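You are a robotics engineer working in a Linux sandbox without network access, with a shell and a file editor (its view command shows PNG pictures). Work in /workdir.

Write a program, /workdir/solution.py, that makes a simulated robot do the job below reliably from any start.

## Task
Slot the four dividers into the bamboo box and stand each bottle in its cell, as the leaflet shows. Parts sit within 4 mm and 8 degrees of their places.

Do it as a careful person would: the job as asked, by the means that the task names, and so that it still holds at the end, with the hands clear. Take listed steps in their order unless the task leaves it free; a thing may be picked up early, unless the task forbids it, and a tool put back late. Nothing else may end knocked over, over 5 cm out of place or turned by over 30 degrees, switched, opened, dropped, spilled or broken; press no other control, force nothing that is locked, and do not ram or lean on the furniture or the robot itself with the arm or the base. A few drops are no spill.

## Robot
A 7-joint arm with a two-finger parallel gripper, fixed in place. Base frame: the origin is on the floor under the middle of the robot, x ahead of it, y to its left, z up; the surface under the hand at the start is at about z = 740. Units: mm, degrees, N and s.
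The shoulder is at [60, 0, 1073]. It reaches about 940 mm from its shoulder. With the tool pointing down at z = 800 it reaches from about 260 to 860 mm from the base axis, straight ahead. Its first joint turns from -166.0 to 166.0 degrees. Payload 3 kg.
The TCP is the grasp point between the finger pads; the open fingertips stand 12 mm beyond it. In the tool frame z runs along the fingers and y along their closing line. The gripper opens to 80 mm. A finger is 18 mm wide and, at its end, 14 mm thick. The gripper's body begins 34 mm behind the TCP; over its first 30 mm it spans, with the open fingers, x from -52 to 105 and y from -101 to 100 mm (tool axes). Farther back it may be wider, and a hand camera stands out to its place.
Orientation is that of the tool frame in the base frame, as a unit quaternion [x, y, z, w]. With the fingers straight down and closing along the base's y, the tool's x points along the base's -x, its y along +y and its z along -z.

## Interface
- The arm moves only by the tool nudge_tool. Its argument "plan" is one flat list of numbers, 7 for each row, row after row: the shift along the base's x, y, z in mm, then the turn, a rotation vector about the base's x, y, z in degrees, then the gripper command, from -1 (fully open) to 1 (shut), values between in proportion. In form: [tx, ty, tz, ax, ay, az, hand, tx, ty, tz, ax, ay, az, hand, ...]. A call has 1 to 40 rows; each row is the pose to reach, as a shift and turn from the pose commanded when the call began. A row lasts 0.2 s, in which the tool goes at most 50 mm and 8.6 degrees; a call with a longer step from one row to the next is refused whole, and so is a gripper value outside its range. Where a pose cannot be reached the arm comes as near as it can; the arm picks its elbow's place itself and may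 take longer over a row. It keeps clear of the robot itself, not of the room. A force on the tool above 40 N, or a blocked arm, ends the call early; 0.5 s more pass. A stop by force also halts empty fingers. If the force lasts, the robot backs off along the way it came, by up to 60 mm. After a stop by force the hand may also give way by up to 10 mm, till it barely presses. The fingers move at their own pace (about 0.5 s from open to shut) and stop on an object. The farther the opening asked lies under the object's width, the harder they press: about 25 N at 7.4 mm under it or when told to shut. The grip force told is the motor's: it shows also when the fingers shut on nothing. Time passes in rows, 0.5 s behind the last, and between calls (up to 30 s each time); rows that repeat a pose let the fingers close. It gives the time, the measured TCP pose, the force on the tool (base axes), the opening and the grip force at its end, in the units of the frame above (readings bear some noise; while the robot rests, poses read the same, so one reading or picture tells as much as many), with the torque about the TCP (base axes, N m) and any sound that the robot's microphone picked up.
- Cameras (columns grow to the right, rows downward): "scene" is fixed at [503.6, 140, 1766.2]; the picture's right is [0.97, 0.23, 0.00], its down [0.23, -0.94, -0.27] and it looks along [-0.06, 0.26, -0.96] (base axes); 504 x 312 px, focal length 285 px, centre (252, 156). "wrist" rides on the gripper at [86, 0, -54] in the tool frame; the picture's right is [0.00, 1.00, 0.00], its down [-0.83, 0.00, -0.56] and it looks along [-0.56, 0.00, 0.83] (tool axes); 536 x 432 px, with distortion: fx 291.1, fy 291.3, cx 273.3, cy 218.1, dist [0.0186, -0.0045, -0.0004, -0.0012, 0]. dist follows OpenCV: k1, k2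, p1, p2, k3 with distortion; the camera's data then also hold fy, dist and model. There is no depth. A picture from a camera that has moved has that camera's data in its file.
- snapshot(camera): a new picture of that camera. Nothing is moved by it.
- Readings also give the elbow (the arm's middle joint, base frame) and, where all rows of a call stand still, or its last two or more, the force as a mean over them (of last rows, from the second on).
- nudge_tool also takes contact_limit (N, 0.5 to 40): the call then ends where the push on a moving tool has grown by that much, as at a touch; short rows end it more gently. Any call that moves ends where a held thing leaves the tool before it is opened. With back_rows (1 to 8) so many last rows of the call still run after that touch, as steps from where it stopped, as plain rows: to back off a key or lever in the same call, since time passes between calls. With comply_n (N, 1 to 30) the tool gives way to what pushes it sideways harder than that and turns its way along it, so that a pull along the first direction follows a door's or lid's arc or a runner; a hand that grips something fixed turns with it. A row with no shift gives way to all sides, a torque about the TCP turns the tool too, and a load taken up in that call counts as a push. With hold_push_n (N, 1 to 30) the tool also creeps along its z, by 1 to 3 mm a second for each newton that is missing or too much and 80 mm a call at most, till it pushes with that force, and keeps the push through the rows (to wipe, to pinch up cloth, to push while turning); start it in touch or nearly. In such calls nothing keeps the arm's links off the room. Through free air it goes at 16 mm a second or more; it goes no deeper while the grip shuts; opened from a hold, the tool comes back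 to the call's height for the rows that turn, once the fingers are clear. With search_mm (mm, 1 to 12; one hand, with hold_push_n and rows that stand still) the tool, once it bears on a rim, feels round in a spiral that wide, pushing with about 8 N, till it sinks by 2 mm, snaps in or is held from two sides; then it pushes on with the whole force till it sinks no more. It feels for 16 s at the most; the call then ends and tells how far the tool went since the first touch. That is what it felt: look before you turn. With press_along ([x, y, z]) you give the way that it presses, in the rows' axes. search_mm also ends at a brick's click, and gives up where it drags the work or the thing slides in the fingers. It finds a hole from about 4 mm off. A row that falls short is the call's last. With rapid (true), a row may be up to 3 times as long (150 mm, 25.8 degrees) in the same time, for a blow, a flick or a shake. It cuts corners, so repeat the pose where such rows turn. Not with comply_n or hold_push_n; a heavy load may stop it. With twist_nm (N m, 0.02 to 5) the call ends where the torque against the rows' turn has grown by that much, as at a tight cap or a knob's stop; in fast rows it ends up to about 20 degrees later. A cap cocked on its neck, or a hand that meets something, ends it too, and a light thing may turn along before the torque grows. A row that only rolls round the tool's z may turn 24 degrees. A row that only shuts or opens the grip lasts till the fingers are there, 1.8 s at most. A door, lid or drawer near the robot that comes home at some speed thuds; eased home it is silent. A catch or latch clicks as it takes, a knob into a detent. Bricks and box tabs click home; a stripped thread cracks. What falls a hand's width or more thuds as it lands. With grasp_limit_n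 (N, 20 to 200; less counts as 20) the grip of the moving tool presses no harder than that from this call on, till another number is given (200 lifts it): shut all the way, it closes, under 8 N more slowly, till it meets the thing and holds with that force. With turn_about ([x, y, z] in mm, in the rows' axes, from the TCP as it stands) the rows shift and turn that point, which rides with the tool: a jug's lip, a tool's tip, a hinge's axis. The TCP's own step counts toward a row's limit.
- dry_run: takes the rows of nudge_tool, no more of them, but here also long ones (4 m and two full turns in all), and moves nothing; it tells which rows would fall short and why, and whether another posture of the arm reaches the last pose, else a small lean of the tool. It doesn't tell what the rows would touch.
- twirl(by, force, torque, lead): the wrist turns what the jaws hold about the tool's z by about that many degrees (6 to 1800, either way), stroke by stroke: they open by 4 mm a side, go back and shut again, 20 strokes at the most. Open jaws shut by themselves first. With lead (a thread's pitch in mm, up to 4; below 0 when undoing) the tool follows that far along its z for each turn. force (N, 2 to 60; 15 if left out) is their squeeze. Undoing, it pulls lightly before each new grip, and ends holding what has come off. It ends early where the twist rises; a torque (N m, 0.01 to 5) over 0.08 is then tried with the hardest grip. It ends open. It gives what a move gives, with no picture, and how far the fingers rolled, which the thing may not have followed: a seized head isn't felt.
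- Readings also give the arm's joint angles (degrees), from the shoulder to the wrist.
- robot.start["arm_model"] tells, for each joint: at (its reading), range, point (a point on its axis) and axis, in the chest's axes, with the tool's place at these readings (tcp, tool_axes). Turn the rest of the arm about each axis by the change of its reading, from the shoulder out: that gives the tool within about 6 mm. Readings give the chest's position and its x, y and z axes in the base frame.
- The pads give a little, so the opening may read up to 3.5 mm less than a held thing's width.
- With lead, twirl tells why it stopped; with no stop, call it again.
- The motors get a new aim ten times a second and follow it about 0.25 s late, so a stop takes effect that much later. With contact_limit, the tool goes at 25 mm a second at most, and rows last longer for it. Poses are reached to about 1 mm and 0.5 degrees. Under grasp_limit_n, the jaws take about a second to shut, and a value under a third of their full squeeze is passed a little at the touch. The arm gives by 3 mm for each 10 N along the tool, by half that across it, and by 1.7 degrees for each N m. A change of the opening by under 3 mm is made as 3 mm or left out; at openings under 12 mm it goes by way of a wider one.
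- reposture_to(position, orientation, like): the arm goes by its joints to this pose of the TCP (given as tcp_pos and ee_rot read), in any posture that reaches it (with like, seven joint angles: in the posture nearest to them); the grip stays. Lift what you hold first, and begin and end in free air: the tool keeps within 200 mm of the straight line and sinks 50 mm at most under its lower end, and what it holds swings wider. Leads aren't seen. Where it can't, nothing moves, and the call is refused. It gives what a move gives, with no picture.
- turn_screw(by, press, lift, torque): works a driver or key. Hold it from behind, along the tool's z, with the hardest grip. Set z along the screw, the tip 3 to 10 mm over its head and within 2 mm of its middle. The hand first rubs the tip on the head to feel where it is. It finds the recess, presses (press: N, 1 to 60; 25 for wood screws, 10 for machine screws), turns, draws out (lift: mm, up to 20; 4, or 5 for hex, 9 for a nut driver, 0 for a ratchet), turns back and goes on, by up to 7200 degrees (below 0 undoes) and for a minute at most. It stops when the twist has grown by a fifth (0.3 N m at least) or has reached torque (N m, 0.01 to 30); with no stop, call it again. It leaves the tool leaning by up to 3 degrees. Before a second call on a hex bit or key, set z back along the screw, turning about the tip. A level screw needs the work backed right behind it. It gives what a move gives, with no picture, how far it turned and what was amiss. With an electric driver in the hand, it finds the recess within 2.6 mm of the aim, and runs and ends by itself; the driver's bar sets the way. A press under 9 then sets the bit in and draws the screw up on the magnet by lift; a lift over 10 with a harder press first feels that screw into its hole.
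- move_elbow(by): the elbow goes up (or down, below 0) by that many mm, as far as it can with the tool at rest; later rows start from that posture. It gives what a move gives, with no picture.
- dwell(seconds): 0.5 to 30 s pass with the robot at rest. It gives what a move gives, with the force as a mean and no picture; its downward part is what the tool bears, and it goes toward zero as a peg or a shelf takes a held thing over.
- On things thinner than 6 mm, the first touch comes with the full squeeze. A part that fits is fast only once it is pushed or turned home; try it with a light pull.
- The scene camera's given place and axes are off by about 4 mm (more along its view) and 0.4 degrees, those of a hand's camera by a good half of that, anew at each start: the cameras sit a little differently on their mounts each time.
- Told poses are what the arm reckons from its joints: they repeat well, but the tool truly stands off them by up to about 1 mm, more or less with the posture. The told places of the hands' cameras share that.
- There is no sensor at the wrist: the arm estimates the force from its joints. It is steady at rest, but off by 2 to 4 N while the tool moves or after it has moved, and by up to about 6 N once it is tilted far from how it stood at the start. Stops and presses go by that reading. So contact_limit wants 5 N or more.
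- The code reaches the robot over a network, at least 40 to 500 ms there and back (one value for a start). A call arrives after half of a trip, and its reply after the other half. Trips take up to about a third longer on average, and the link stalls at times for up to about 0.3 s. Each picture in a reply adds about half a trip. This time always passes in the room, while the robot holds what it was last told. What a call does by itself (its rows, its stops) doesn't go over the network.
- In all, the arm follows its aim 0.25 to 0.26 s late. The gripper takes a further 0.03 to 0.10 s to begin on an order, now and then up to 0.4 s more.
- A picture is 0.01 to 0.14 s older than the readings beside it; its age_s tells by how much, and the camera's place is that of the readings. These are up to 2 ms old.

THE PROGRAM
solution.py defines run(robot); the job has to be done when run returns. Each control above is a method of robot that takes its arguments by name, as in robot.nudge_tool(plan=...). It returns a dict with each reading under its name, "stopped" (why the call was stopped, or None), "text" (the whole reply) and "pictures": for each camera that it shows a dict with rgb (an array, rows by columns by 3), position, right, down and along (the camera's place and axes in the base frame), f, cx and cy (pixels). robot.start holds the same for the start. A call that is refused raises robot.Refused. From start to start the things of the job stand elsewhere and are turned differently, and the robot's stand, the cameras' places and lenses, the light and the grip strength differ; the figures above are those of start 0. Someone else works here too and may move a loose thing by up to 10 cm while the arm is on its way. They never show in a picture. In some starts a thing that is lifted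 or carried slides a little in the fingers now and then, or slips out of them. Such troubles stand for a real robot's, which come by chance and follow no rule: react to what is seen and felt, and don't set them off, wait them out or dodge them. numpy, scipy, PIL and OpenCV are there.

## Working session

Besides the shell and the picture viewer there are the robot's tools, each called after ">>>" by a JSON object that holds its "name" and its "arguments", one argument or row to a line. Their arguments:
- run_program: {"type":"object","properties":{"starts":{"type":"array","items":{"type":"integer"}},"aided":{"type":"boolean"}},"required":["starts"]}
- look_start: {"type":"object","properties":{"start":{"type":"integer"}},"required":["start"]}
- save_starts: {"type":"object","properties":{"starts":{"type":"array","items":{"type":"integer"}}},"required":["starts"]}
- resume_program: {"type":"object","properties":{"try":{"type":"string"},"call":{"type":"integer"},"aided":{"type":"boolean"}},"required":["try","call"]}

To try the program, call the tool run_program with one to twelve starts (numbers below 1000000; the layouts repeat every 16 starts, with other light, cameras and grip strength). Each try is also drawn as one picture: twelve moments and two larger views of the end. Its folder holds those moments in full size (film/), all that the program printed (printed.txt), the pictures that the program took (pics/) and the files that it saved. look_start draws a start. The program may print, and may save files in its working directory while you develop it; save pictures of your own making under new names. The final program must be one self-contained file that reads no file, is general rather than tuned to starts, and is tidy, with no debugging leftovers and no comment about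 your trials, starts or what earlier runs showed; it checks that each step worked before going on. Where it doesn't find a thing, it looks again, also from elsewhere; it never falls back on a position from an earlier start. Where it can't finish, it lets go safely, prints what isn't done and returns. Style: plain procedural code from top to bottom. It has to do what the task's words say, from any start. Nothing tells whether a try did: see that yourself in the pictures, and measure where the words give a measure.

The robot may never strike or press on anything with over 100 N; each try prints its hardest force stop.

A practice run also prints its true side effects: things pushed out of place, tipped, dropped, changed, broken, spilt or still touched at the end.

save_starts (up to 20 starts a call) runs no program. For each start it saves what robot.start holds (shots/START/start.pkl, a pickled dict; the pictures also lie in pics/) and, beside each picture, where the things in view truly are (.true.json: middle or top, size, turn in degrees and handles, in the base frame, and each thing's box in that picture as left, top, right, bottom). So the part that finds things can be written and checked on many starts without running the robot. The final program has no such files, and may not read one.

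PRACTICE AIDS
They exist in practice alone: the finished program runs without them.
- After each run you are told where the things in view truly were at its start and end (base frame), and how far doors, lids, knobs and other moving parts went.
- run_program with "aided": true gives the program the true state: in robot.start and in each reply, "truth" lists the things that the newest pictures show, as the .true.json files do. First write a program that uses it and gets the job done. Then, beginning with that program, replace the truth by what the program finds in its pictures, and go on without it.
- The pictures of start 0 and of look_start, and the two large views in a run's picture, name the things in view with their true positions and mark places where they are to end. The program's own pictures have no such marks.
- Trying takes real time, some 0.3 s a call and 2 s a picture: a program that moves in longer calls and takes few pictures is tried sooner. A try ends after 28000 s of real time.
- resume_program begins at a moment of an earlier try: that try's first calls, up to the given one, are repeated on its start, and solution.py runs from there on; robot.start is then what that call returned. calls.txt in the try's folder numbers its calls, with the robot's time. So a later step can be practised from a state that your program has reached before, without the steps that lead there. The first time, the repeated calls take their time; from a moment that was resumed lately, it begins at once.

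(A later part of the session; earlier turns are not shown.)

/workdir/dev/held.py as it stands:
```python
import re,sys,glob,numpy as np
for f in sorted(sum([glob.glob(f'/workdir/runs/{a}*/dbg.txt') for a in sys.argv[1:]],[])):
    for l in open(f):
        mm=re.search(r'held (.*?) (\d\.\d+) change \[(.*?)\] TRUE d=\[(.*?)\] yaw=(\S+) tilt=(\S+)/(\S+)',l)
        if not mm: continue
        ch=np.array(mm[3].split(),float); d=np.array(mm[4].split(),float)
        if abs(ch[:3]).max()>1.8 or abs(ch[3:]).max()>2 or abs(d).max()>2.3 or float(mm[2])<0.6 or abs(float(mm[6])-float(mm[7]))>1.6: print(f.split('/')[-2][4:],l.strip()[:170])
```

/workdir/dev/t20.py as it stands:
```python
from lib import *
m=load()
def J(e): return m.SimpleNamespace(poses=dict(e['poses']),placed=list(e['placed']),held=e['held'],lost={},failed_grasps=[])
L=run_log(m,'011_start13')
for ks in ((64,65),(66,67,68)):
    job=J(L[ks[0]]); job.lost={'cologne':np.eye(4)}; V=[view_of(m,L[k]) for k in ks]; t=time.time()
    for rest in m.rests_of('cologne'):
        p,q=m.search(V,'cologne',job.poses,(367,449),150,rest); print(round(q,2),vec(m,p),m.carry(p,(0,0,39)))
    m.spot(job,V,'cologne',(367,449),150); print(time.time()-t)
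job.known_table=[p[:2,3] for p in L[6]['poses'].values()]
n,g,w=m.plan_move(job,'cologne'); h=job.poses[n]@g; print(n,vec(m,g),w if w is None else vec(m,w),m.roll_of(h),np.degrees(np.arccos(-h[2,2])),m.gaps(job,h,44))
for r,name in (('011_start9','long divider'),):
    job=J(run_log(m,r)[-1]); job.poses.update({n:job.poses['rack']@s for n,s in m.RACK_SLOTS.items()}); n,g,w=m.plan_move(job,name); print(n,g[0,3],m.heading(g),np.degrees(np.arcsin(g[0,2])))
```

>>> {"name": "run_program", "arguments": {
  "starts": [22,23,25,29,31,16,20,21],
  "aided": true
}}

```text
start 22: the program ran to its end; ended at 625 s after 332 calls; force stops 0; side effects: none; picture: runs/012_start22/film.png
truly, at the start (base frame, mm): bamboo box middle [435.0, 541.0, 759.0], turned 65.0 degrees; long divider middle [290.0, 700.0, 771.0], turned -45.0 degrees; short divider middle [261.0, 672.0, 771.0], turned -45.0 degrees; short divider middle [233.0, 644.0, 771.0], turned -45.0 degrees; short divider middle [205.0, 615.0, 771.0], turned -45.0 degrees; perfume bottle middle [620.0, 326.0, 784.0], turned -148.0 degrees; cleanser bottle middle [408.0, 330.0, 789.0], turned -85.0 degrees; foundation bottle middle [536.0, 270.0, 788.0], turned 130.0 degrees; sunscreen bottle middle [768.0, 318.0, 785.0], turned 154.0 degrees; cologne bottle middle [600.0, 247.0, 779.0], turned -148.0 degrees; hair oil bottle middle [779.0, 110.0, 782.0], turned 130.0 degrees; nail polish bottle middle [292.0, 426.0, 780.0], turned -175.0 degrees; nail polish bottle middle [546.0, 427.0, 780.0], turned 93.0 degrees
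truly, at the end (base frame, mm): bamboo box middle [437.0, 543.0, 759.0], turned 65.0 degrees; long divider middle [444.0, 540.0, 771.0], turned 65.0 degrees; short divider middle [419.0, 506.0, 771.0], turned 155.0 degrees; short divider middle [443.0, 558.0, 771.0], turned 155.0 degrees; short divider middle [461.0, 595.0, 771.0], turned 155.0 degrees; perfume bottle middle [389.0, 489.0, 792.0], turned -115.0 degrees; cleanser bottle middle [413.0, 542.0, 797.0], turned -115.0 degrees; foundation bottle middle [434.0, 586.0, 796.0], turned 155.0 degrees; sunscreen bottle middle [450.0, 623.0, 793.0], turned 154.0 degrees; cologne bottle middle [431.0, 468.0, 787.0], turned -113.0 degrees; hair oil bottle middle [457.0, 520.0, 790.0], turned 65.0 degrees; nail polish bottle middle [477.0, 566.0, 788.0], turned -115.0 degrees; nail polish bottle middle [494.0, 603.0, 788.0], turned 64.0 degrees; leaflet middle [707.0, 623.0, 873.0], turned -45.0 degrees
Not done: nothing
cpu 50, time 624, calls 332, pictures 84

start 23: the program ran to its end; ended at 655 s after 330 calls; force stops 0; side effects: none; picture: runs/012_start23/film.png
truly, at the start (base frame, mm): bamboo box middle [272.0, 547.0, 759.0], turned -67.0 degrees; long divider middle [184.0, 806.0, 771.0], turned -45.0 degrees; short divider middle [155.0, 778.0, 771.0], turned -45.0 degrees; short divider middle [127.0, 750.0, 771.0], turned -45.0 degrees; short divider middle [99.0, 721.0, 771.0], turned -45.0 degrees; perfume bottle middle [743.0, 523.0, 784.0], turned -161.0 degrees; cleanser bottle middle [542.0, 497.0, 789.0], turned 34.0 degrees; foundation bottle middle [629.0, 407.0, 788.0], turned 79.0 degrees; sunscreen bottle middle [394.0, 287.0, 785.0], turned -47.0 degrees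; cologne bottle middle [491.0, 329.0, 779.0], turned 16.0 degrees; hair oil bottle middle [396.0, 401.0, 782.0], turned -53.0 degrees; nail polish bottle middle [438.0, 576.0, 780.0], turned -78.0 degrees; nail polish bottle middle [493.0, 420.0, 780.0], turned 45.0 degrees
truly, at the end (base frame, mm): bamboo box middle [272.0, 545.0, 759.0], turned -67.0 degrees; long divider middle [265.0, 542.0, 771.0], turned -67.0 degrees; short divider middle [256.0, 583.0, 771.0], turned 23.0 degrees; short divider middle [279.0, 531.0, 771.0], turned 23.0 degrees; short divider middle [295.0, 493.0, 771.0], turned 23.0 degrees; perfume bottle middle [263.0, 619.0, 792.0], turned -67.0 degrees; cleanser bottle middle [286.0, 564.0, 797.0], turned 114.0 degrees; foundation bottle middle [306.0, 521.0, 796.0], turned 24.0 degrees; sunscreen bottle middle [321.0, 483.0, 793.0], turned 23.0 degrees; cologne bottle middle [220.0, 598.0, 787.0], turned 114.0 degrees; hair oil bottle middle [241.0, 545.0, 790.0], turned 114.0 degrees; nail polish bottle middle [262.0, 501.0, 788.0], turned -66.0 degrees; nail polish bottle middle [276.0, 464.0, 788.0], turned 112.0 degrees; leaflet middle [512.0, 810.0, 873.0], turned -57.0 degrees
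Not done: nothing
cpu 48, time 654, calls 330, pictures 84

start 25: the program ran to its end; ended at 639 s after 355 calls; force stops 0; side effects: none; picture: runs/012_start25/film.png
truly, at the start (base frame, mm): bamboo box middle [510.0, 561.0, 759.0], turned 49.0 degrees; long divider middle [396.0, 735.0, 771.0], turned -45.0 degrees; short divider middle [368.0, 707.0, 771.0], turned -45.0 degrees; short divider middle [339.0, 679.0, 771.0], turned -45.0 degrees; short divider middle [311.0, 651.0, 771.0], turned -45.0 degrees; perfume bottle middle [792.0, 284.0, 784.0], turned -57.0 degrees; cleanser bottle middle [738.0, 222.0, 789.0], turned 80.0 degrees; foundation bottle middle [629.0, 195.0, 788.0], turned -145.0 degrees; sunscreen bottle middle [518.0, 304.0, 785.0], turned -107.0 degrees; cologne bottle middle [713.0, 338.0, 779.0], turned 168.0 degrees; hair oil bottle middle [624.0, 366.0, 782.0], turned -34.0 degrees; nail polish bottle middle [653.0, 466.0, 780.0], turned -141.0 degrees; nail polish bottle middle [814.0, 118.0, 780.0], turned 124.0 degrees
truly, at the end (base frame, mm): bamboo box middle [511.0, 564.0, 759.0], turned 49.0 degrees; long divider middle [517.0, 559.0, 771.0], turned 49.0 degrees; short divider middle [485.0, 533.0, 771.0], turned 139.0 degrees; short divider middle [522.0, 576.0, 771.0], turned 139.0 degrees; short divider middle [549.0, 607.0, 771.0], turned 139.0 degrees; perfume bottle middle [450.0, 525.0, 792.0], turned 49.0 degrees; cleanser bottle middle [488.0, 568.0, 797.0], turned 50.0 degrees; foundation bottle middle [521.0, 605.0, 796.0], turned 138.0 degrees; sunscreen bottle middle [547.0, 635.0, 793.0], turned -42.0 degrees; cologne bottle middle [487.0, 494.0, 787.0], turned -131.0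 degrees; hair oil bottle middle [524.0, 536.0, 790.0], turned 48.0 degrees; nail polish bottle middle [557.0, 573.0, 788.0], turned -132.0 degrees; nail polish bottle middle [583.0, 603.0, 788.0], turned -133.0 degrees; leaflet middle [699.0, 769.0, 873.0], turned -37.0 degrees
Not done: nothing
cpu 50, time 639, calls 355, pictures 84

start 29: the program ran to its end; ended at 642 s after 350 calls; force stops 0; side effects: none; picture: runs/012_start29/film.png
truly, at the start (base frame, mm): bamboo box middle [56.0, 531.0, 759.0], turned -60.0 degrees; long divider middle [42.0, 806.0, 771.0], turned -45.0 degrees; short divider middle [14.0, 778.0, 771.0], turned -45.0 degrees; short divider middle [-14.0, 750.0, 771.0], turned -45.0 degrees; short divider middle [-43.0, 721.0, 771.0], turned -45.0 degrees; perfume bottle middle [149.0, 627.0, 784.0], turned 63.0 degrees; cleanser bottle middle [592.0, 463.0, 789.0], turned -104.0 degrees; foundation bottle middle [231.0, 589.0, 788.0], turned -136.0 degrees; sunscreen bottle middle [397.0, 218.0, 785.0], turned -10.0 degrees; cologne bottle middle [367.0, 449.0, 779.0], turned -130.0 degrees; hair oil bottle middle [483.0, 349.0, 782.0], turned -108.0 degrees; nail polish bottle middle [310.0, 483.0, 780.0], turned 21.0 degrees; nail polish bottle middle [359.0, 364.0, 780.0], turned 163.0 degrees
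truly, at the end (base frame, mm): bamboo box middle [57.0, 528.0, 759.0], turned -60.0 degrees; long divider middle [51.0, 525.0, 771.0], turned -60.0 degrees; short divider middle [37.0, 564.0, 771.0], turned 30.0 degrees; short divider middle [66.0, 514.0, 771.0], turned 30.0 degrees; short divider middle [86.0, 479.0, 771.0], turned 30.0 degrees; perfume bottle middle [40.0, 599.0, 792.0], turned 119.0 degrees; cleanser bottle middle [69.0, 551.0, 797.0], turned -62.0 degrees; foundation bottle middle [93.0, 507.0, 796.0], turned -151.0 degrees; sunscreen bottle middle [114.0, 472.0, 793.0], turned 29.0 degrees; cologne bottle middle [-2.0, 575.0, 787.0], turned -60.0 degrees; hair oil bottle middle [26.0, 524.0, 790.0], turned -60.0 degrees; nail polish bottle middle [52.0, 483.0, 788.0], turned -60.0 degrees; nail polish bottle middle [71.0, 446.0, 788.0], turned -60.0 degrees; leaflet middle [435.0, 805.0, 873.0], turned -52.0 degrees
foundation: it slipped out of the fingers
foundation: it slipped out of the fingers
Not done: nothing
cpu 54, time 641, calls 350, pictures 92

start 31: the program ran to its end; ended at 606 s after 329 calls; force stops 0; side effects: none; picture: runs/012_start31/film.png
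truly, at the start (base frame, mm): bamboo box middle [460.0, 463.0, 759.0], turned 61.0 degrees; long divider middle [255.0, 735.0, 771.0], turned -45.0 degrees; short divider middle [226.0, 707.0, 771.0], turned -45.0 degrees; short divider middle [198.0, 679.0, 771.0], turned -45.0 degrees; short divider middle [170.0, 651.0, 771.0], turned -45.0 degrees; perfume bottle middle [407.0, 260.0, 784.0], turned 116.0 degrees; cleanser bottle middle [525.0, 269.0, 789.0], turned 166.0 degrees; foundation bottle middle [797.0, 392.0, 788.0], turned 42.0 degrees; sunscreen bottle middle [357.0, 593.0, 785.0], turned 98.0 degrees; cologne bottle middle [560.0, 380.0, 779.0], turned -79.0 degrees; hair oil bottle middle [639.0, 348.0, 782.0], turned -42.0 degrees; nail polish bottle middle [748.0, 256.0, 780.0], turned -40.0 degrees; nail polish bottle middle [240.0, 554.0, 780.0], turned 139.0 degrees
truly, at the end (base frame, mm): bamboo box middle [461.0, 466.0, 759.0], turned 61.0 degrees; long divider middle [468.0, 462.0, 771.0], turned 61.0 degrees; short divider middle [441.0, 430.0, 771.0], turned 151.0 degrees; short divider middle [469.0, 480.0, 771.0], turned 151.0 degrees; short divider middle [489.0, 516.0, 771.0], turned 151.0 degrees; perfume bottle middle [410.0, 417.0, 792.0], turned 60.0 degrees; cleanser bottle middle [436.0, 464.0, 797.0], turned -119.0 degrees; foundation bottle middle [461.0, 508.0, 796.0], turned 152.0 degrees; sunscreen bottle middle [480.0, 544.0, 793.0], turned -29.0 degrees; cologne bottle middle [453.0, 392.0, 787.0], turned -119.0 degrees; hair oil bottle middle [480.0, 441.0, 790.0], turned -119.0 degrees; nail polish bottle middle [502.0, 484.0, 788.0], turned 61.0 degrees; nail polish bottle middle [522.0, 520.0, 788.0],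 turned 60.0 degrees; leaflet middle [624.0, 678.0, 873.0], turned -41.0 degrees
Not done: nothing
cpu 49, time 606, calls 329, pictures 84

start 16: the program ran to its end; ended at 649 s after 333 calls; force stops 0; side effects: none; picture: runs/012_start16/film.png
truly, at the start (base frame, mm): bamboo box middle [356.0, 438.0, 759.0], turned -39.0 degrees; long divider middle [290.0, 700.0, 771.0], turned -45.0 degrees; short divider middle [262.0, 672.0, 771.0], turned -45.0 degrees; short divider middle [233.0, 643.0, 771.0], turned -45.0 degrees; short divider middle [205.0, 615.0, 771.0], turned -45.0 degrees; perfume bottle middle [507.0, 611.0, 784.0], turned -62.0 degrees; cleanser bottle middle [536.0, 439.0, 789.0], turned 85.0 degrees; foundation bottle middle [800.0, 297.0, 788.0], turned 88.0 degrees; sunscreen bottle middle [609.0, 370.0, 785.0], turned 18.0 degrees; cologne bottle middle [573.0, 183.0, 779.0], turned -44.0 degrees; hair oil bottle middle [610.0, 492.0, 782.0], turned 50.0 degrees; nail polish bottle middle [707.0, 440.0, 780.0], turned 155.0 degrees; nail polish bottle middle [344.0, 300.0, 780.0], turned -128.0 degrees
truly, at the end (base frame, mm): bamboo box middle [357.0, 436.0, 759.0], turned -39.0 degrees; long divider middle [352.0, 430.0, 771.0], turned -39.0 degrees; short divider middle [325.0, 462.0, 771.0], turned 51.0 degrees; short divider middle [370.0, 426.0, 771.0], turned 51.0 degrees; short divider middle [401.0, 400.0, 771.0], turned 51.0 degrees; perfume bottle middle [317.0, 497.0, 792.0], turned -39.0 degrees; cleanser bottle middle [360.0, 459.0, 797.0], turned 142.0 degrees; foundation bottle middle [397.0, 429.0, 796.0], turned -130.0 degrees; sunscreen bottle middle [430.0, 404.0, 793.0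], turned 51.0 degrees; cologne bottle middle [285.0, 460.0, 787.0], turned -39.0 degrees; hair oil bottle middle [328.0, 422.0, 790.0], turned 140.0 degrees; nail polish bottle middle [367.0, 392.0, 788.0], turned -39.0 degrees; nail polish bottle middle [400.0, 367.0, 788.0], turned 142.0 degrees; leaflet middle [735.0, 630.0, 873.0], turned -45.0 degrees
Not done: nothing
cpu 52, time 648, calls 333, pictures 85

start 20: the program ran to its end; ended at 607 s after 330 calls; force stops 0; side effects: none; picture: runs/012_start20/film.png
truly, at the start (base frame, mm): bamboo box middle [411.0, 551.0, 759.0], turned -82.0 degrees; long divider middle [254.0, 735.0, 771.0], turned -45.0 degrees; short divider middle [226.0, 707.0, 771.0], turned -45.0 degrees; short divider middle [198.0, 679.0, 771.0], turned -45.0 degrees; short divider middle [170.0, 651.0, 771.0], turned -45.0 degrees; perfume bottle middle [593.0, 388.0, 784.0], turned 84.0 degrees; cleanser bottle middle [503.0, 265.0, 789.0], turned -101.0 degrees; foundation bottle middle [779.0, 446.0, 788.0], turned 140.0 degrees; sunscreen bottle middle [361.0, 296.0, 785.0], turned 82.0 degrees; cologne bottle middle [591.0, 482.0, 779.0], turned 138.0 degrees; hair oil bottle middle [702.0, 297.0, 782.0], turned 125.0 degrees; nail polish bottle middle [659.0, 447.0, 780.0], turned -2.0 degrees; nail polish bottle middle [619.0, 90.0, 780.0], turned 103.0 degrees
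truly, at the end (base frame, mm): bamboo box middle [411.0, 549.0, 759.0], turned -82.0 degrees; long divider middle [403.0, 548.0, 771.0], turned -82.0 degrees; short divider middle [405.0, 590.0, 771.0], turned 8.0 degrees; short divider middle [413.0, 533.0, 771.0], turned 8.0 degrees; short divider middle [419.0, 493.0, 771.0], turned 8.0 degrees; perfume bottle middle [422.0, 622.0, 792.0], turned 98.0 degrees; cleanser bottle middle [429.0, 566.0, 797.0], turned -81.0 degrees; foundation bottle middle [436.0, 517.0, 796.0], turned -171.0 degrees; sunscreen bottle middle [442.0, 477.0, 793.0], turned 9.0 degrees; cologne bottle middle [372.0, 614.0, 787.0], turned -82.0 degrees; hair oil bottle middle [380.0, 557.0, 790.0], turned -81.0 degrees; nail polish bottle middle [389.0, 509.0, 788.0], turned -83.0 degrees; nail polish bottle middle [395.0, 469.0, 788.0], turned 99.0 degrees; leaflet middle [621.0, 712.0, 873.0], turned -42.0 degrees
Not done: nothing
cpu 48, time 607, calls 330, pictures 84

start 21: the program ran to its end; ended at 620 s after 352 calls; force stops 0; side effects: none; picture: runs/012_start21/film.png
truly, at the start (base frame, mm): bamboo box middle [442.0, 483.0, 759.0], turned -119.0 degrees; long divider middle [254.0, 735.0, 771.0], turned -45.0 degrees; short divider middle [226.0, 707.0, 771.0], turned -45.0 degrees; short divider middle [198.0, 679.0, 771.0], turned -45.0 degrees; short divider middle [170.0, 651.0, 771.0], turned -45.0 degrees; perfume bottle middle [720.0, 381.0, 784.0], turned 174.0 degrees; cleanser bottle middle [515.0, 296.0, 789.0], turned -107.0 degrees; foundation bottle middle [661.0, 512.0, 788.0], turned 87.0 degrees; sunscreen bottle middle [282.0, 384.0, 785.0], turned 124.0 degrees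; cologne bottle middle [625.0, 266.0, 779.0], turned 18.0 degrees; hair oil bottle middle [774.0, 239.0, 782.0], turned -140.0 degrees; nail polish bottle middle [654.0, 331.0, 780.0], turned 131.0 degrees; nail polish bottle middle [656.0, 191.0, 780.0], turned -121.0 degrees
truly, at the end (base frame, mm): bamboo box middle [441.0, 482.0, 759.0], turned -119.0 degrees; long divider middle [434.0, 486.0, 771.0], turned -118.0 degrees; short divider middle [460.0, 519.0, 771.0], turned -29.0 degrees; short divider middle [434.0, 468.0, 771.0], turned -29.0 degrees; short divider middle [414.0, 432.0, 771.0], turned -29.0 degrees; perfume bottle middle [492.0, 534.0, 792.0], turned -119.0 degrees; cleanser bottle middle [466.0, 484.0, 797.0], turned -120.0 degrees; foundation bottle middle [442.0, 441.0, 796.0], turned 153.0 degrees; sunscreen bottle middle [422.0, 406.0, 793.0], turned 151.0 degrees; cologne bottle middle [448.0, 558.0, 787.0], turned 61.0 degrees; hair oil bottle middle [422.0, 508.0, 790.0], turned -118.0 degrees; nail polish bottle middle [398.0, 465.0, 788.0], turned -119.0 degrees; nail polish bottle middle [378.0, 429.0, 788.0], turned -119.0 degrees; leaflet middle [541.0, 783.0, 873.0], turned -42.0 degrees
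pink polish: it slipped out of the fingers
pink polish: it slipped out of the fingers
Not done: nothing
cpu 58, time 620, calls 352, pictures 92
```

```bash
cd /workdir && for s in 29 21; do echo == $s; grep -n -B4 -A12 TROUBLE runs/012_start$s/dbg.txt | cut -c1-230; done; grep -c gone runs/012_*/dbg.txt; grep TEXT runs/012_*/dbg.txt | grep -v "contact" | cut -c1-220 | head -20
```

```text
== 29
241-349 c183 p47 move [0. 0. 0. 0. 0. 0.] err [-0.25  0.24 -0.33  0.25  0.1   0.12] F [2.4, -1.0, -1.1] [0.2, 0.33, 0.04] w 21.1 
242-349 c183 p47 shut 21.1 23.8 [2.4, -1.0, -1.1]
243-349 c184 p47 TEXT [229.8, 588.9, 861.9] [1.0, 0.7, 0.0] stopped in row 6: the held thing left the tool; th []
244-351 c184 p47 move [ 0.  0. 35. -0. -0. -0.] err [-0.45  0.01  0.18  0.17  0.07  0.08] F [1.0, 0.7, 0.0] [0.03, 0.22, -0.04] w 0.0 stopped in row 6: the held thing left the tool; the commande
245:351 c184 p47 TROUBLE foundation it slipped out of the fingers
246-352 c185 p47 move [ 0.   0.  88.1  0.   0.  -0. ] err [ 1.28  0.41 -0.2  -0.11  0.04 -0.  ] F [2.0, 0.2, -0.8] [0.09, 0.35, 0.08] w 0.0 
247-355 c186 p47 move [ 96.1 -63.3  49.9 -10.1  -2.4 -60.4] err [ 0.02  0.17  0.   -0.06  0.   -0.03] F [0.8, 1.9, -2.1] [-0.19, 0.24, 0.14] w 0.0 
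248-358 c188 p48 move [-211.3   61.     0.    -0.    -0.    -0. ] err [-0.06  0.86 -0.11 -0.06  0.   -0.03] F [0.4, 1.0, 0.0] [-0.06, 0.22, 0.13] w 0.0 
249-358 c189 p49 candidates [np.float64(0.67), np.float64(0.09), np.float64(0.18), np.float64(-0.1)]
250-358 c189 p49 spot foundation 0.67 TRUE d=[-0.2  0.6  0. ] yaw=1.6 tilt=0/0.0
251-358 c189 p49 grasp foundation [ -0.   0. -87.   0.   0.   0.] 90 roll 62
252-364 c190 p49 move [115.1   0.4 -50.   10.2   2.7  61.5] err [-0.07  0.15 -0.3   0.17 -0.19 -0.25] F [-1.0, 1.4, -0.4] [-0.19, -0.06, 0.05] w 79.9 
253-364 c191 p50 measure foundation 0.61 TRUE d=[0.1 1.  0. ] yaw=0.6 tilt=0/0.0
254-369 c192 p50 move [  0.1  -0.4 -81.1  -0.1  -0.   -1.1] err [ 0.23 -0.3   0.1  -0.04 -0.11 -0.13] F [0.7, 1.1, 0.8] [0.0, 0.17, 0.16] w 41.9 
255-369 c193 p51 measure foundation 0.72 TRUE d=[0.6 0.5 0. ] yaw=0.6 tilt=0/0.0
256-370 c194 p51 move [ -0.8  -0.  -14.   -0.   -0.   -0.1] err [ 0.28 -0.07  0.2  -0.04 -0.11 -0.16] F [1.1, 0.4, 1.5] [0.1, 0.24, 0.1] w 41.9 
257-372 c195 p51 move [ -0.1   0.1 -27.9  -0.   -0.   -0.1] err [-0.58 -0.77  0.4  -0.04 -0.11 -0.16] F [1.5, 0.0, -0.1] [0.17, 0.2, 0.18] w 41.9 
258-374 c196 p51 move [0. 0. 0. 0. 0. 0.] err [-0.09 -0.08  0.16  0.02  0.04  0.41] F [0.3, 1.1, -0.6] [-0.05, 0.11, 0.18] w 21.1 
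259-374 c196 p51 shut 21.1 23.7 [0.3, 1.1, -0.6]
260-374 c197 p51 TEXT [228.5, 586.4, 862.0] [1.3, 1.0, -0.2] stopped in row 6: the held thing left the tool; th []
261-376 c197 p51 move [ 0.  0. 35.  0.  0. -0.] err [-0.19  0.51 -0.19  0.05  0.13  0.16] F [1.3, 1.0, -0.2] [-0.03, 0.25, 0.19] w 0.0 stopped in row 6: the held thing left the tool; the commande
262:376 c197 p51 TROUBLE foundation it slipped out of the fingers
263-377 c198 p51 move [ 0.  0. 88. -0.  0.  0.] err [0.36 0.21 0.5  0.   0.   0.  ] F [1.6, 0.3, -0.3] [-0.02, 0.23, 0.03] w 0.0 
264-380 c199 p51 move [-115.3   -4.1   50.2  -10.1   -2.5  -60.2] err [-0.43 -0.02  0.23 -0.03 -0.08  0.41] F [2.7, 1.0, 0.1] [-0.13, 0.3, 0.13] w 0.0 
265-382 c201 p52 move [211.4 -61.    0.1  -0.    0.    0.1] err [-0.25 -0.36 -0.25 -0.1  -0.16  0.15] F [0.8, 2.5, 1.1] [-0.07, 0.06, 0.14] w 0.0 
266-382 c202 p53 candidates [np.float64(0.65), np.float64(0.09), np.float64(0.2), np.float64(-0.11)]
267-382 c202 p53 spot foundation 0.65 TRUE d=[-0.3 -0.4  0. ] yaw=1.1 tilt=0/0.0
268-382 c202 p53 grasp foundation [ -0.   0. -87.   0.   0.   0.] 90 roll 61
269-388 c203 p53 move [-95.9  65.2 -50.1  10.1   2.6  61. ] err [-0.12  0.11 -0.8   0.3   0.12 -0.38] F [1.9, -0.5, -0.8] [0.27, 0.31, 0.04] w 79.9 
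270-388 c204 p54 measure foundation 0.6 TRUE d=[-0.3  0.   0. ] yaw=0.6 tilt=0/0.0
271-393 c205 p54 move [  0.3  -0.3 -81.3  -0.    0.1  -0.6] err [ 0.06  0.09  0.    0.15  0.06 -0.22] F [1.1, 1.4, 0.0] [0.01, 0.22, 0.09] w 42.1 
272-393 c206 p55 measure foundation 0.73 TRUE d=[ 0.1 -0.3  0. ] yaw=0.8 tilt=0/0.0
273-395 c207 p55 move [ -0.5  -0.  -14.   -0.    0.1   0.1] err [-0.35  0.56  0.1  -0.15 -0.06  0.  ] F [-0.3, -1.0, 0.1] [0.17, 0.18, 0.21] w 42.1 
274-396 c208 p55 move [  0.2   0.  -28.    0.   -0.1   0. ] err [-0.5  -0.15  0.5  -0.34 -0.23  0.  ] F [0.5, 0.8, 0.4] [-0.06, 0.21, 0.06] w 42.1 
== 21
397-533 c304 p77 move [0. 0. 0. 0. 0. 0.] err [ 0.48  0.18  0.   -0.   -0.   -0.05] F [0.7, 0.6, -1.4] [0.05, 0.25, 0.01] w 14.9 
398-533 c304 p77 shut 14.9 41.4 [0.7, 0.6, -1.4]
399-533 c305 p77 TEXT [656.3, 190.7, 845.0] [1.3, 0.0, -3.2] stopped in row 6: the held thing left the tool; th []
400-535 c305 p77 move [ 0.  0. 35.  0. -0.  0.] err [ 0.38 -0.2   1.   -0.   -0.   -0.04] F [1.3, 0.0, -3.2] [0.0, 0.3, -0.17] w 0.0 stopped in row 6: the held thing left the tool; the commande
401:535 c305 p77 TROUBLE pink polish it slipped out of the fingers
402-537 c306 p77 move [ 0.  0. 35.  0.  0.  0.] err [ 0.2  -0.34 -0.2   0.    0.   -0.  ] F [1.6, 0.3, -2.6] [-0.03, 0.4, 0.02] w 0.0 
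403-538 c307 p77 move [ 0.   0.  69.9  0.   0.   0. ] err [ 0.16  0.72  0.5   0.    0.   -0.  ] F [1.5, -0.1, -1.6] [-0.1, 0.33, 0.06] w 0.0 
404-542 c308 p77 move [ -66.9   93.7   50.2  -10.7    4.1 -102.4] err [ 0.41  0.07 -0.03 -0.16  0.19 -0.35] F [1.4, 0.4, -1.1] [0.03, 0.21, 0.12] w 0.0 
405-544 c310 p78 move [  67.  -209.6   -0.    -0.1   -0.1   -0.1] err [-0.16 -0.64 -0.13  0.1  -0.23  0.04] F [1.9, 1.9, -2.2] [-0.08, 0.53, 0.17] w 0.0 
406-544 c311 p79 candidates [np.float64(0.7), np.float64(0.17), np.float64(0.17), np.float64(0.0)]
407-544 c311 p79 spot pink polish 0.7 TRUE d=[-0.2 -0.3  0. ] yaw=-1.7 tilt=0/0.0
408-544 c311 p79 grasp pink polish [ -0.   0. -71.   0.   0.   0.] 60 roll 104
409-553 c312 p79 move [ -0.5 116.9 -50.   10.7  -4.  103.3] err [-0.27  0.27  0.1  -0.    0.   -0.03] F [0.9, 0.3, -0.9] [0.05, 0.15, -0.02] w 79.8 
410-553 c313 p80 measure pink polish 0.47 TRUE d=[-0.1  0.3  0. ] yaw=0.5 tilt=0/0.0
411-558 c314 p80 move [  0.5  -0.4 -97.    0.   -0.    2.2] err [ 0.33 -0.44 -0.2  -0.1   0.05  0.35] F [1.3, 0.4, -1.3] [0.19, 0.25, 0.1] w 36.9 
412-558 c315 p81 measure pink polish 0.48 TRUE d=[0.2 0.3 0. ] yaw=0.8 tilt=0/0.0
413-560 c316 p81 move [ -0.3  -0.2 -14.1   0.   -0.    0.4] err [-0.22 -0.05  0.5  -0.1   0.05  0.09] F [0.6, 0.7, -0.1] [-0.14, 0.13, 0.03] w 36.9 
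--
417-564 c319 p81 move [ 0.  0. 35.  0.  0. -0.] err [-0.2  -0.07  0.11 -0.   -0.    0.04] F [-0.8, 0.3, -3.5] [0.09, 0.07, -0.01] w 14.9 
418-566 c320 p81 move [  0.    0.  103.7  -0.   -0.    0. ] err [ 0.17  0.04 -0.   -0.1   0.05  0.02] F [1.1, 1.3, -2.2] [-0.19, 0.35, 0.12] w 14.9 
419-566 c321 p81 TEXT [452.7, 365.3, 949.5] [1.9, -0.1, -0.7] stopped in row 9: the held thing left the tool; th ['heard: thud']
420-568 c321 p81 move [-277.1  237.4    0.     0.    -0.    -2.4] err [ 92.14 -30.19   0.5    0.07   0.1   -0.94] F [1.9, -0.1, -0.7] [0.23, 0.31, 0.09] w 0.0 stopped in row 9: the held thing left the tool; the commande
421:568 c321 p81 TROUBLE pink polish it slipped out of the fingers
422-572 c322 p81 move [-100.4   56.3   50.5  -10.6    1.4  -79.2] err [-0.07  0.14 -0.42  0.16  0.04 -0.34] F [2.2, -0.3, -1.3] [0.08, 0.28, 0.09] w 0.0 
423-574 c324 p82 move [ 149.7 -161.3   -0.1    0.     0.    -0.1] err [ 0.41 -0.58  0.07  0.11  0.03  0.17] F [1.8, 0.3, -0.8] [-0.06, 0.52, 0.13] w 0.0 
424-574 c325 p83 candidates [np.float64(0.65), np.float64(0.19), np.float64(0.18), np.float64(0.0)]
425-574 c325 p83 spot pink polish 0.65 TRUE d=[ -57.1 -197.4    0. ] yaw=-9.7 tilt=0/0.0
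426-574 c325 p83 grasp pink polish [ -0.   0. -71.   0.   0.   0.] 60 roll 77
427-582 c326 p83 move [  3.9  71.3 -50.   10.5  -2.2  70.3] err [-0.45  0.22 -0.2  -0.25  0.03 -0.1 ] F [0.3, -1.2, -0.9] [0.15, 0.15, -0.09] w 80.0 
428-582 c327 p84 measure pink polish 0.57 TRUE d=[ -57.  -197.4    0. ] yaw=-5.6 tilt=0/0.0
429-587 c328 p84 move [  0.2  -0.2 -97.1   0.   -0.1   4. ] err [-0.31 -0.24 -0.3  -0.26  0.02  0.3 ] F [1.8, 0.0, -1.3] [0.28, 0.35, 0.08] w 36.5 
430-587 c329 p85 measure pink polish 0.61 TRUE d=[ -57.1 -197.2    0. ] yaw=-5.6 tilt=0/0.0
431-589 c330 p85 move [  0.1  -0.1 -14.1   0.   -0.1   0.1] err [ 0.01  0.21  0.6  -0.02 -0.26 -0.1 ] F [2.1, 0.5, -0.7] [0.31, 0.14, 0.16] w 36.5 
432-590 c331 p85 move [  0.1   0.  -27.8  -0.1  -0.   -0. ] err [ 0.24 -0.23  0.2   0.26 -0.02 -0.1 ] F [0.7, -0.3, -1.4] [0.08, 0.16, 0.16] w 36.5 
433-591 c332 p85 move [0. 0. 0. 0. 0. 0.] err [ 0.07 -0.2   0.13  0.17 -0.01 -0.07] F [0.8, -0.4, -1.4] [0.04, 0.15, 0.17] w 14.9 
runs/012_start16/dbg.txt:0
runs/012_start20/dbg.txt:0
runs/012_start21/dbg.txt:0
runs/012_start22/dbg.txt:0
runs/012_start23/dbg.txt:0
runs/012_start25/dbg.txt:0
runs/012_start29/dbg.txt:0
runs/012_start31/dbg.txt:0
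runs/012_start16/dbg.txt:84 c33 p9 TEXT [380.5, 408.9, 787.3] [0.6, 0.8, 1.5] stopped in row 7: the force on the tool changed by []
runs/012_start16/dbg.txt:140 c61 p16 TEXT [310.7, 443.6, 786.6] [0.9, 1.3, 0.4] stopped in row 7: the force on the tool changed by []
runs/012_start16/dbg.txt:197 c88 p23 TEXT [355.1, 407.2, 787.3] [1.6, -0.3, 0.7] stopped in row 8: the force on the tool changed by []
runs/012_start16/dbg.txt:255 c115 p30 TEXT [385.6, 381.1, 787.3] [1.6, 0.7, 1.1] stopped in row 8: the force on the tool changed by []
runs/012_start16/dbg.txt:303 c143 p37 TEXT [317.2, 497.1, 826.8] [0.6, 0.0, -1.0] stopped in row 8: the force on the tool changed by []
runs/012_start16/dbg.txt:344 c167 p43 TEXT [362.9, 459.4, 838.0] [-0.1, 0.4, -0.2] stopped in row 8: the force on the tool changed by []
runs/012_start16/dbg.txt:392 c194 p49 TEXT [398.9, 428.7, 834.5] [1.0, -1.0, 2.2] stopped in row 7: the force on the tool changed by []
runs/012_start16/dbg.txt:435 c218 p55 TEXT [430.8, 403.4, 828.7] [0.9, -0.2, 1.8] stopped in row 7: the force on the tool changed by []
runs/012_start16/dbg.txt:480 c242 p61 TEXT [286.0, 459.4, 817.1] [2.1, 0.4, -0.2] stopped in row 8: the force on the tool changed by []
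runs/012_start16/dbg.txt:525 c268 p67 TEXT [329.8, 422.4, 823.2] [2.3, -0.1, -0.5] stopped in row 7: the force on the tool changed by []
runs/012_start16/dbg.txt:579 c296 p73 TEXT [367.4, 392.4, 818.6] [1.5, 1.8, -0.2] stopped in row 8: the force on the tool changed by []
runs/012_start16/dbg.txt:634 c323 p80 TEXT [400.8, 367.0, 819.2] [0.6, 2.4, 0.7] stopped in row 8: the force on the tool changed by []
runs/012_start20/dbg.txt:80 c33 p9 TEXT [408.0, 513.2, 786.9] [0.1, 1.1, 1.3] stopped in row 8: the force on the tool changed by []
runs/012_start20/dbg.txt:132 c61 p16 TEXT [379.9, 586.8, 786.9] [-2.6, -1.4, 4.3] stopped in row 8: the force on the tool changed by []
runs/012_start20/dbg.txt:186 c89 p23 TEXT [388.4, 530.0, 787.3] [-1.0, -0.3, 2.9] stopped in row 8: the force on the tool changed by []
runs/012_start20/dbg.txt:238 c115 p30 TEXT [394.1, 489.7, 786.7] [-1.2, -0.8, 2.6] stopped in row 8: the force on the tool changed by []
runs/012_start20/dbg.txt:282 c141 p37 TEXT [421.5, 620.3, 827.4] [-1.1, -0.2, 3.4] stopped in row 7: the force on the tool changed by []
runs/012_start20/dbg.txt:321 c166 p43 TEXT [429.2, 564.4, 837.2] [0.0, -2.0, 3.1] stopped in row 7: the force on the tool changed by []
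runs/012_start20/dbg.txt:366 c193 p49 TEXT [435.5, 515.7, 835.4] [-1.7, 2.2, 3.2] stopped in row 8: the force on the tool changed by []
runs/012_start20/dbg.txt:408 c217 p55 TEXT [441.8, 476.2, 828.9] [-1.4, -1.4, 2.8] stopped in row 8: the force on the tool changed by []
```

```bash
cd /workdir/dev && python3 held.py 012; python3 t20.py
```

```text
start29 133 c62 p17 held short divider 1 0.92 change [ 1.97 -0.01  2.01  0.45 -0.44  0.13] TRUE d=[ 2.2 -0.3  2. ] yaw=0.1 tilt=0/0.8
start29 316 c162 p42 held cleanser 0.78 change [ 0.3   0.41  0.92 -0.78  0.85 -2.14] TRUE d=[-0.5 -0.2  0.6] yaw=-0.4 tilt=0/1.4
start29 320 c165 p43 held cleanser 0.87 change [-0.21 -0.19  0.17  0.8   0.26  2.43] TRUE d=[ 0.1 -0.1  0.9] yaw=1.9 tilt=1/0.9
0.17 [308.95 354.7  740.     0.     0.    93.23] [308.95 354.7  779.  ]
0.14 [301.63 383.65 755.2   89.94   3.7    3.7 ] [304.83 344.79 755.2 ]
0.55 [300.21 381.71 763.2   66.69  70.9  -66.69] [302.6  342.79 763.2 ]
6.320296049118042
0.37 [301.79 357.61 740.    -0.    -0.    92.02] [301.79 357.61 779.  ]
0.24 [303.78 382.39 755.2   90.     1.     1.  ] [304.64 343.4  755.2 ]
0.76 [300.62 381.58 763.2   66.52  71.01 -66.52] [303.16 342.66 763.2 ]
9.183949708938599
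cologne [ -4.5    0.    66.   127.28  -0.   127.28] [ 418.38  243.38  763.2   100.84   41.77 -100.84] 41.53595610634639 0.00011686723620921287 {'table': np.float64(15.701889485950915), 'pink polish': np.float64(15.255573839572591), 'cologne': np.float64(8.440379138403632)}
long divider 36.0 180.0 -7.999999999999992
```

```bash
cd /workdir && grep -v " move " runs/012_start29/dbg.txt | sed -n 20,40p | cut -c1-200; cat dev/crop.py dev/show.py; sed -n 230,245p runs/011_start13/calls.txt | cut -c1-200; grep -n -B3 -A3 TROUBLE runs/011_start13/dbg.txt | cut -c1-200 | head -20
```

```text
39 c12 p5 calibrate [np.float64(0.94), np.float64(0.84)] [0.93 0.96 0.95] [ 1.04 -1.35  1.53  0.01  0.06 -0.2 ] TRUE d=[0.6 0.1 0. ] yaw=-0.3 tilt=0/0.0
39 c12 p5 ===== long divider
39 c12 p5 grasp long divider [ 36.  -0. -39.   0.   0.   0.] 180 roll 46
47 c15 p6 measure long divider 0.96 TRUE d=[-0.1  0.5  0. ] yaw=0.1 tilt=0/0.0
53 c17 p7 measure long divider 0.87 TRUE d=[-0.5 -0.2  0. ] yaw=0.0 tilt=0/0.0
57 c20 p7 shut 5.1 24.3 [-0.9, 0.5, -1.6]
64 c25 p8 held long divider 0.83 change [ 0.49 -0.8   0.3   0.05  0.68 -0.2 ] TRUE d=[-0.6 -0.2  1.1] yaw=-0.2 tilt=1/0.9
64 c25 p8 measure box 0.95 TRUE d=[ 0.8 -0.2  0. ] yaw=-0.3 tilt=0/0.0
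70 c27 p9 held long divider 0.85 change [ 0.2  -0.08  0.24  0.05 -0.09  0.09] TRUE d=[-0.7 -0.5  1. ] yaw=-0.1 tilt=0/0.4
70 c27 p9 measure box 0.94 TRUE d=[ 0.6 -0.2  0. ] yaw=-0.4 tilt=0/0.0
81 c33 p9 TEXT [68.0, 494.8, 786.8] [-0.5, 1.4, -0.1] stopped in row 7: the force on the tool changed by []
83 c34 p10 held long divider 0.82 change [ 0.49 -0.02  0.37  0.04 -0.04 -0.  ] TRUE d=[-0.1 -0.5  1.2] yaw=-0.4 tilt=0/0.1
83 c34 p10 seat [ 2.03  0.47  1.17  0.07  0.07 -0.01]
93 c41 p12 inspect box 0.89 TRUE d=[-0.2  0.6  0.1] yaw=-0.3 tilt=0/0.0
93 c41 p12 inspect long divider share 0.88 colour 0.68 [ 0.3   0.39  2.91  0.03 -0.09  0.  ] TRUE d=[ 0.5 -0.3  3. ] yaw=-0.3 tilt=0/0.1
93 c41 p12 ===== short divider 1
93 c41 p12 grasp short divider 1 [  9.  -0. -39.   0.   0.   0.] 180 roll 42
97 c44 p13 measure short divider 1 0.95 TRUE d=[ 0.6  0.1 -0. ] yaw=0.1 tilt=0/0.0
103 c46 p14 measure short divider 1 0.97 TRUE d=[-0.1 -0.6  0. ] yaw=0.2 tilt=0/0.0
108 c49 p14 shut 5.1 23.9 [1.1, 0.9, -0.8]
116 c54 p15 held short divider 1 0.86 change [-0.32  0.04 -0.01 -0.02 -0.32  0.21] TRUE d=[-0.7 -0.6  0.2] yaw=-0.3 tilt=0/0.5
from lib import *
# crop.py cols size  run:pic:name ...   (green/magenta = estimate after that picture, cyan = truth)
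m=load(); ims=[]; cache={}
S=int(sys.argv[2])
def after(L,k,name):
    e=L[k]; n=L[min(k+1,len(L)-1)]
    if e['held']==name: return e['hand']@np.linalg.inv(n['hand'])@n['poses'][name] if n['held']==name else e['poses'][name]
    return e['poses'][name] if n['held']==name else n['poses'][name]
def crop(m,v,poses,S,half=None):
    name,p=poses[0][:2]
    px=m.project(v,m.carry(p,m.surface_points(m.SHAPES[name],200))); px=np.clip(px,-50,580)
    c=(px.min(0)+px.max(0))/2; h=half or max((px.max(0)-px.min(0)).max()/2+12,30); s=S/2/h
    A=np.array([[-s,0,S/2+s*c[0]],[0,-s,S/2+s*c[1]]])
    im=cv2.warpAffine(np.clip(v['rgb']*200,0,255).astype(np.uint8)[...,::-1],A,(S,S),flags=cv2.INTER_CUBIC)
    for name,p,col,oth in poses:
        l,_,_,o=m.visible_edges(v,name,p,oth)
        if len(l):
            for q in m.project(v,m.carry(p,l))@A[:,:2].T+A[:,2]: cv2.circle(im,(int(round(q[0])),int(round(q[1]))),1,col,-1)
    return im
if __name__=='__main__':
  for a in sys.argv[3:]:
    r,k,name=a.split(':'); k=int(k); name=[n for n in NAMES if n.replace(' ','').startswith(name) or n.replace(' divider ','')==name][0]
    L=cache.setdefault(r,None) or run_log(m,r); cache[r]=L
    e=L[k]; v=view_of(m,e); oth={n:p for n,p in e['poses'].items() if n!=name}
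    im=crop(m,v,[(name,after(L,k,name),(0,255,0),oth)],S)
    cv2.putText(im,a[-14:],(2,12),0,0.45,(255,0,0)); ims.append(im)
  mont(ims,int(sys.argv[1]),'a.png',1,False)
from lib import *
m=load()
L=run_log(m,sys.argv[1]); ims=[]
for a in sys.argv[4:]:
    k=int(a.rstrip('r')); e=L[k]; v=view_of(m,e)
    P=dict(L[min(k+1,len(L)-1)]['poses'])
    if e['held'] and L[min(k+1,len(L)-1)]['held']:
        n=L[k+1]; P[e['held']]=e['hand']@np.linalg.inv(n['hand'])@n['poses'][e['held']]
    else: P={**P,**({e['held']:e['poses'][e['held']]} if e['held'] else {})}
    for n in list(P):
        if n==L[min(k+1,len(L)-1)]['held'] and not e['held']: P[n]=e['poses'][n]
    ims.append(draw(m,v,{} if a.endswith('r') else P,2))
mont(ims,int(sys.argv[2]),'/workdir/dev/a.png',float(sys.argv[3])/2)
230 472.8 s snapshot
231 478.2 s nudge_tool
232 478.5 s snapshot
233 480.4 s nudge_tool
234 482.4 s nudge_tool
235 483.6 s nudge_tool
236 485.6 s nudge_tool
237 487.2 s nudge_tool
238 490.9 s nudge_tool
239 491.1 s snapshot
240 493.7 s nudge_tool
241 494.0 s snapshot
242 497.2 s nudge_tool
243 497.5 s snapshot
244 500.1 s nudge_tool
245 500.4 s snapshot
305-486 c236 p63 move [ 0.  0. 35. -0.  0. -0.] err [ 0.39 -0.22  0.29 -0.04  0.02 -0.08] F [-0.8, 1.6, -0.2] [-0.14, 0.03, 0.03] w 21.8 
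306-486 c237 p63 TEXT [366.7, 448.4, 950.0] [-1.3, 1.6, 0.8] stopped in row 4: the held thing left the tool; th ['heard: thud']
307-487 c237 p63 move [  0.    0.  106.1  -0.    0.    0. ] err [ 0.06  0.09  0.   -0.03  0.01 -0.05] F [-1.3, 1.6, 0.8] [-0.16, -0.1, -0.09] w 0.0 stopped in row 4: the held thing left the tool; the 
308:487 c237 p63 TROUBLE cologne it slipped out of the fingers
309-491 c238 p63 move [-110.2   32.8   50.   -10.7   -0.7  -74.5] err [-0.31  0.62  0.15 -0.07 -0.04  0.17] F [-1.2, -1.2, 4.3] [0.38, -0.1, 0.0] w 0.0 
310-494 c240 p64 move [ 181.6 -124.6    0.1   -0.    -0.     0.1] err [ 0.38 -0.73  0.17 -0.23  0.    0.16] F [-2.4, 1.8, 2.8] [-0.17, -0.13, 0.17] w 0.0 
311-494 c241 p65 spot cologne 0.14 TRUE d=[12.9 -6.1 16. ] yaw=-1.9 tilt=90/0.0
```

```bash
cd /workdir && grep -v " move " runs/012_start29/dbg.txt | sed -n 40,52p | cut -c1-200; grep " c6[0-2] " runs/012_start29/dbg.txt | cut -c1-200; cd dev; python3 crop.py 2 480 012_start29:16:short1 012_start29:17:short1; grep -h "inspect long" ../runs/012*/dbg.txt | cut -c1-170
```

```text
116 c54 p15 held short divider 1 0.86 change [-0.32  0.04 -0.01 -0.02 -0.32  0.21] TRUE d=[-0.7 -0.6  0.2] yaw=-0.3 tilt=0/0.5
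116 c54 p15 measure box 0.95 TRUE d=[0.2 0.8 0.1] yaw=-0.3 tilt=0/0.0
121 c56 p16 held short divider 1 0.9 change [ 0.31  0.01 -0.07  0.03 -0.11 -0.04] TRUE d=[-0.8 -0.4  0.3] yaw=-0.3 tilt=0/0.2
121 c56 p16 measure box 0.91 TRUE d=[-0.   0.1  0.1] yaw=-0.2 tilt=0/0.0
132 c61 p16 TEXT [44.3, 568.5, 787.2] [1.5, -0.5, 0.2] stopped in row 6: the force on the tool changed by []
133 c62 p17 held short divider 1 0.92 change [ 1.97 -0.01  2.01  0.45 -0.44  0.13] TRUE d=[ 2.2 -0.3  2. ] yaw=0.1 tilt=0/0.8
133 c62 p17 seat [ 1.94  0.6   1.97  0.56 -0.53  0.3 ]
146 c69 p19 inspect box 0.93 TRUE d=[-0.2  1.   0.1] yaw=-0.3 tilt=0/0.0
146 c69 p19 inspect short divider 1 share 0.92 colour 0.52 [-0.44  0.77  0.03  0.25 -0.04  0.32] TRUE d=[0.9 0.2 0.1] yaw=0.1 tilt=0/0.2
146 c69 p19 ===== short divider 2
146 c69 p19 grasp short divider 2 [-25.   0. -39.   0.   0.   0.] 180 roll 38
150 c72 p20 measure short divider 2 0.86 TRUE d=[ 0.6 -0.6 -0. ] yaw=0.2 tilt=0/0.0
156 c74 p21 measure short divider 2 0.94 TRUE d=[ 0.4 -0.7 -0. ] yaw=0.1 tilt=0/0.0
132 c60 p16 move [ -0.   -0.2 -20.4   0.    0.    0. ] err [ 0.24 -0.15 -0.06  0.14 -0.02 -0.15] F [0.6, 0.9, -0.9] [-0.02, 0.23, 0.01] w 5.1 
132 c61 p16 TEXT [44.3, 568.5, 787.2] [1.5, -0.5, 0.2] stopped in row 6: the force on the tool changed by []
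133 c61 p16 move [ -0.   -0.1 -12.   -0.   -0.   -0.1] err [-0.57 -0.01 -6.06  0.14 -0.02 -0.26] F [1.5, -0.5, 0.2] [0.09, 0.21, 0.06] w 5.1 stopped in row 6: the force on the tool changed by as much 
133 c62 p17 held short divider 1 0.92 change [ 1.97 -0.01  2.01  0.45 -0.44  0.13] TRUE d=[ 2.2 -0.3  2. ] yaw=0.1 tilt=0/0.8
133 c62 p17 seat [ 1.94  0.6   1.97  0.56 -0.53  0.3 ]
98 c41 p12 inspect long divider share 0.80 colour 0.68 [-0.42  1.29  0.82  1.32 -0.52 -0.12] TRUE d=[0.7 1.2 0.8] yaw=-0.3 tilt=0/1.4
92 c41 p12 inspect long divider share 0.73 colour 0.53 [ 0.28  0.36  1.16  1.34 -0.46 -0.14] TRUE d=[-0.  -0.2  1.2] yaw=-0.6 tilt=0/1.4
91 c41 p12 inspect long divider share 0.76 colour 0.66 [-0.18  0.55  1.18  0.46 -0.29 -0.1 ] TRUE d=[ 0.5 -0.   1.1] yaw=0.3 tilt=0/0.5
103 c42 p12 inspect long divider share 0.72 colour 0.63 [-0.91 -0.16  0.89  0.06  0.59  0.02] TRUE d=[-0.2 -0.   0.9] yaw=0.2 tilt=0/0.6
101 c41 p12 inspect long divider share 0.87 colour 0.66 [ 0.07  0.33  0.53  0.3  -0.06 -0.27] TRUE d=[-1.   0.2  0.5] yaw=0.1 tilt=0/0.3
102 c44 p12 inspect long divider share 0.75 colour 0.73 [-0.86  1.23  0.9   1.04 -0.02 -0.24] TRUE d=[-0.6  0.3  0.9] yaw=0.3 tilt=0/1.0
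93 c41 p12 inspect long divider share 0.88 colour 0.68 [ 0.3   0.39  2.91  0.03 -0.09  0.  ] TRUE d=[ 0.5 -0.3  3. ] yaw=-0.3 tilt=0/0.1
99 c42 p12 inspect long divider share 0.80 colour 0.55 [-1.18  0.17  0.97  0.11  0.46 -0.02] TRUE d=[-0.   0.4  1. ] yaw=-0.0 tilt=0/0.5
```

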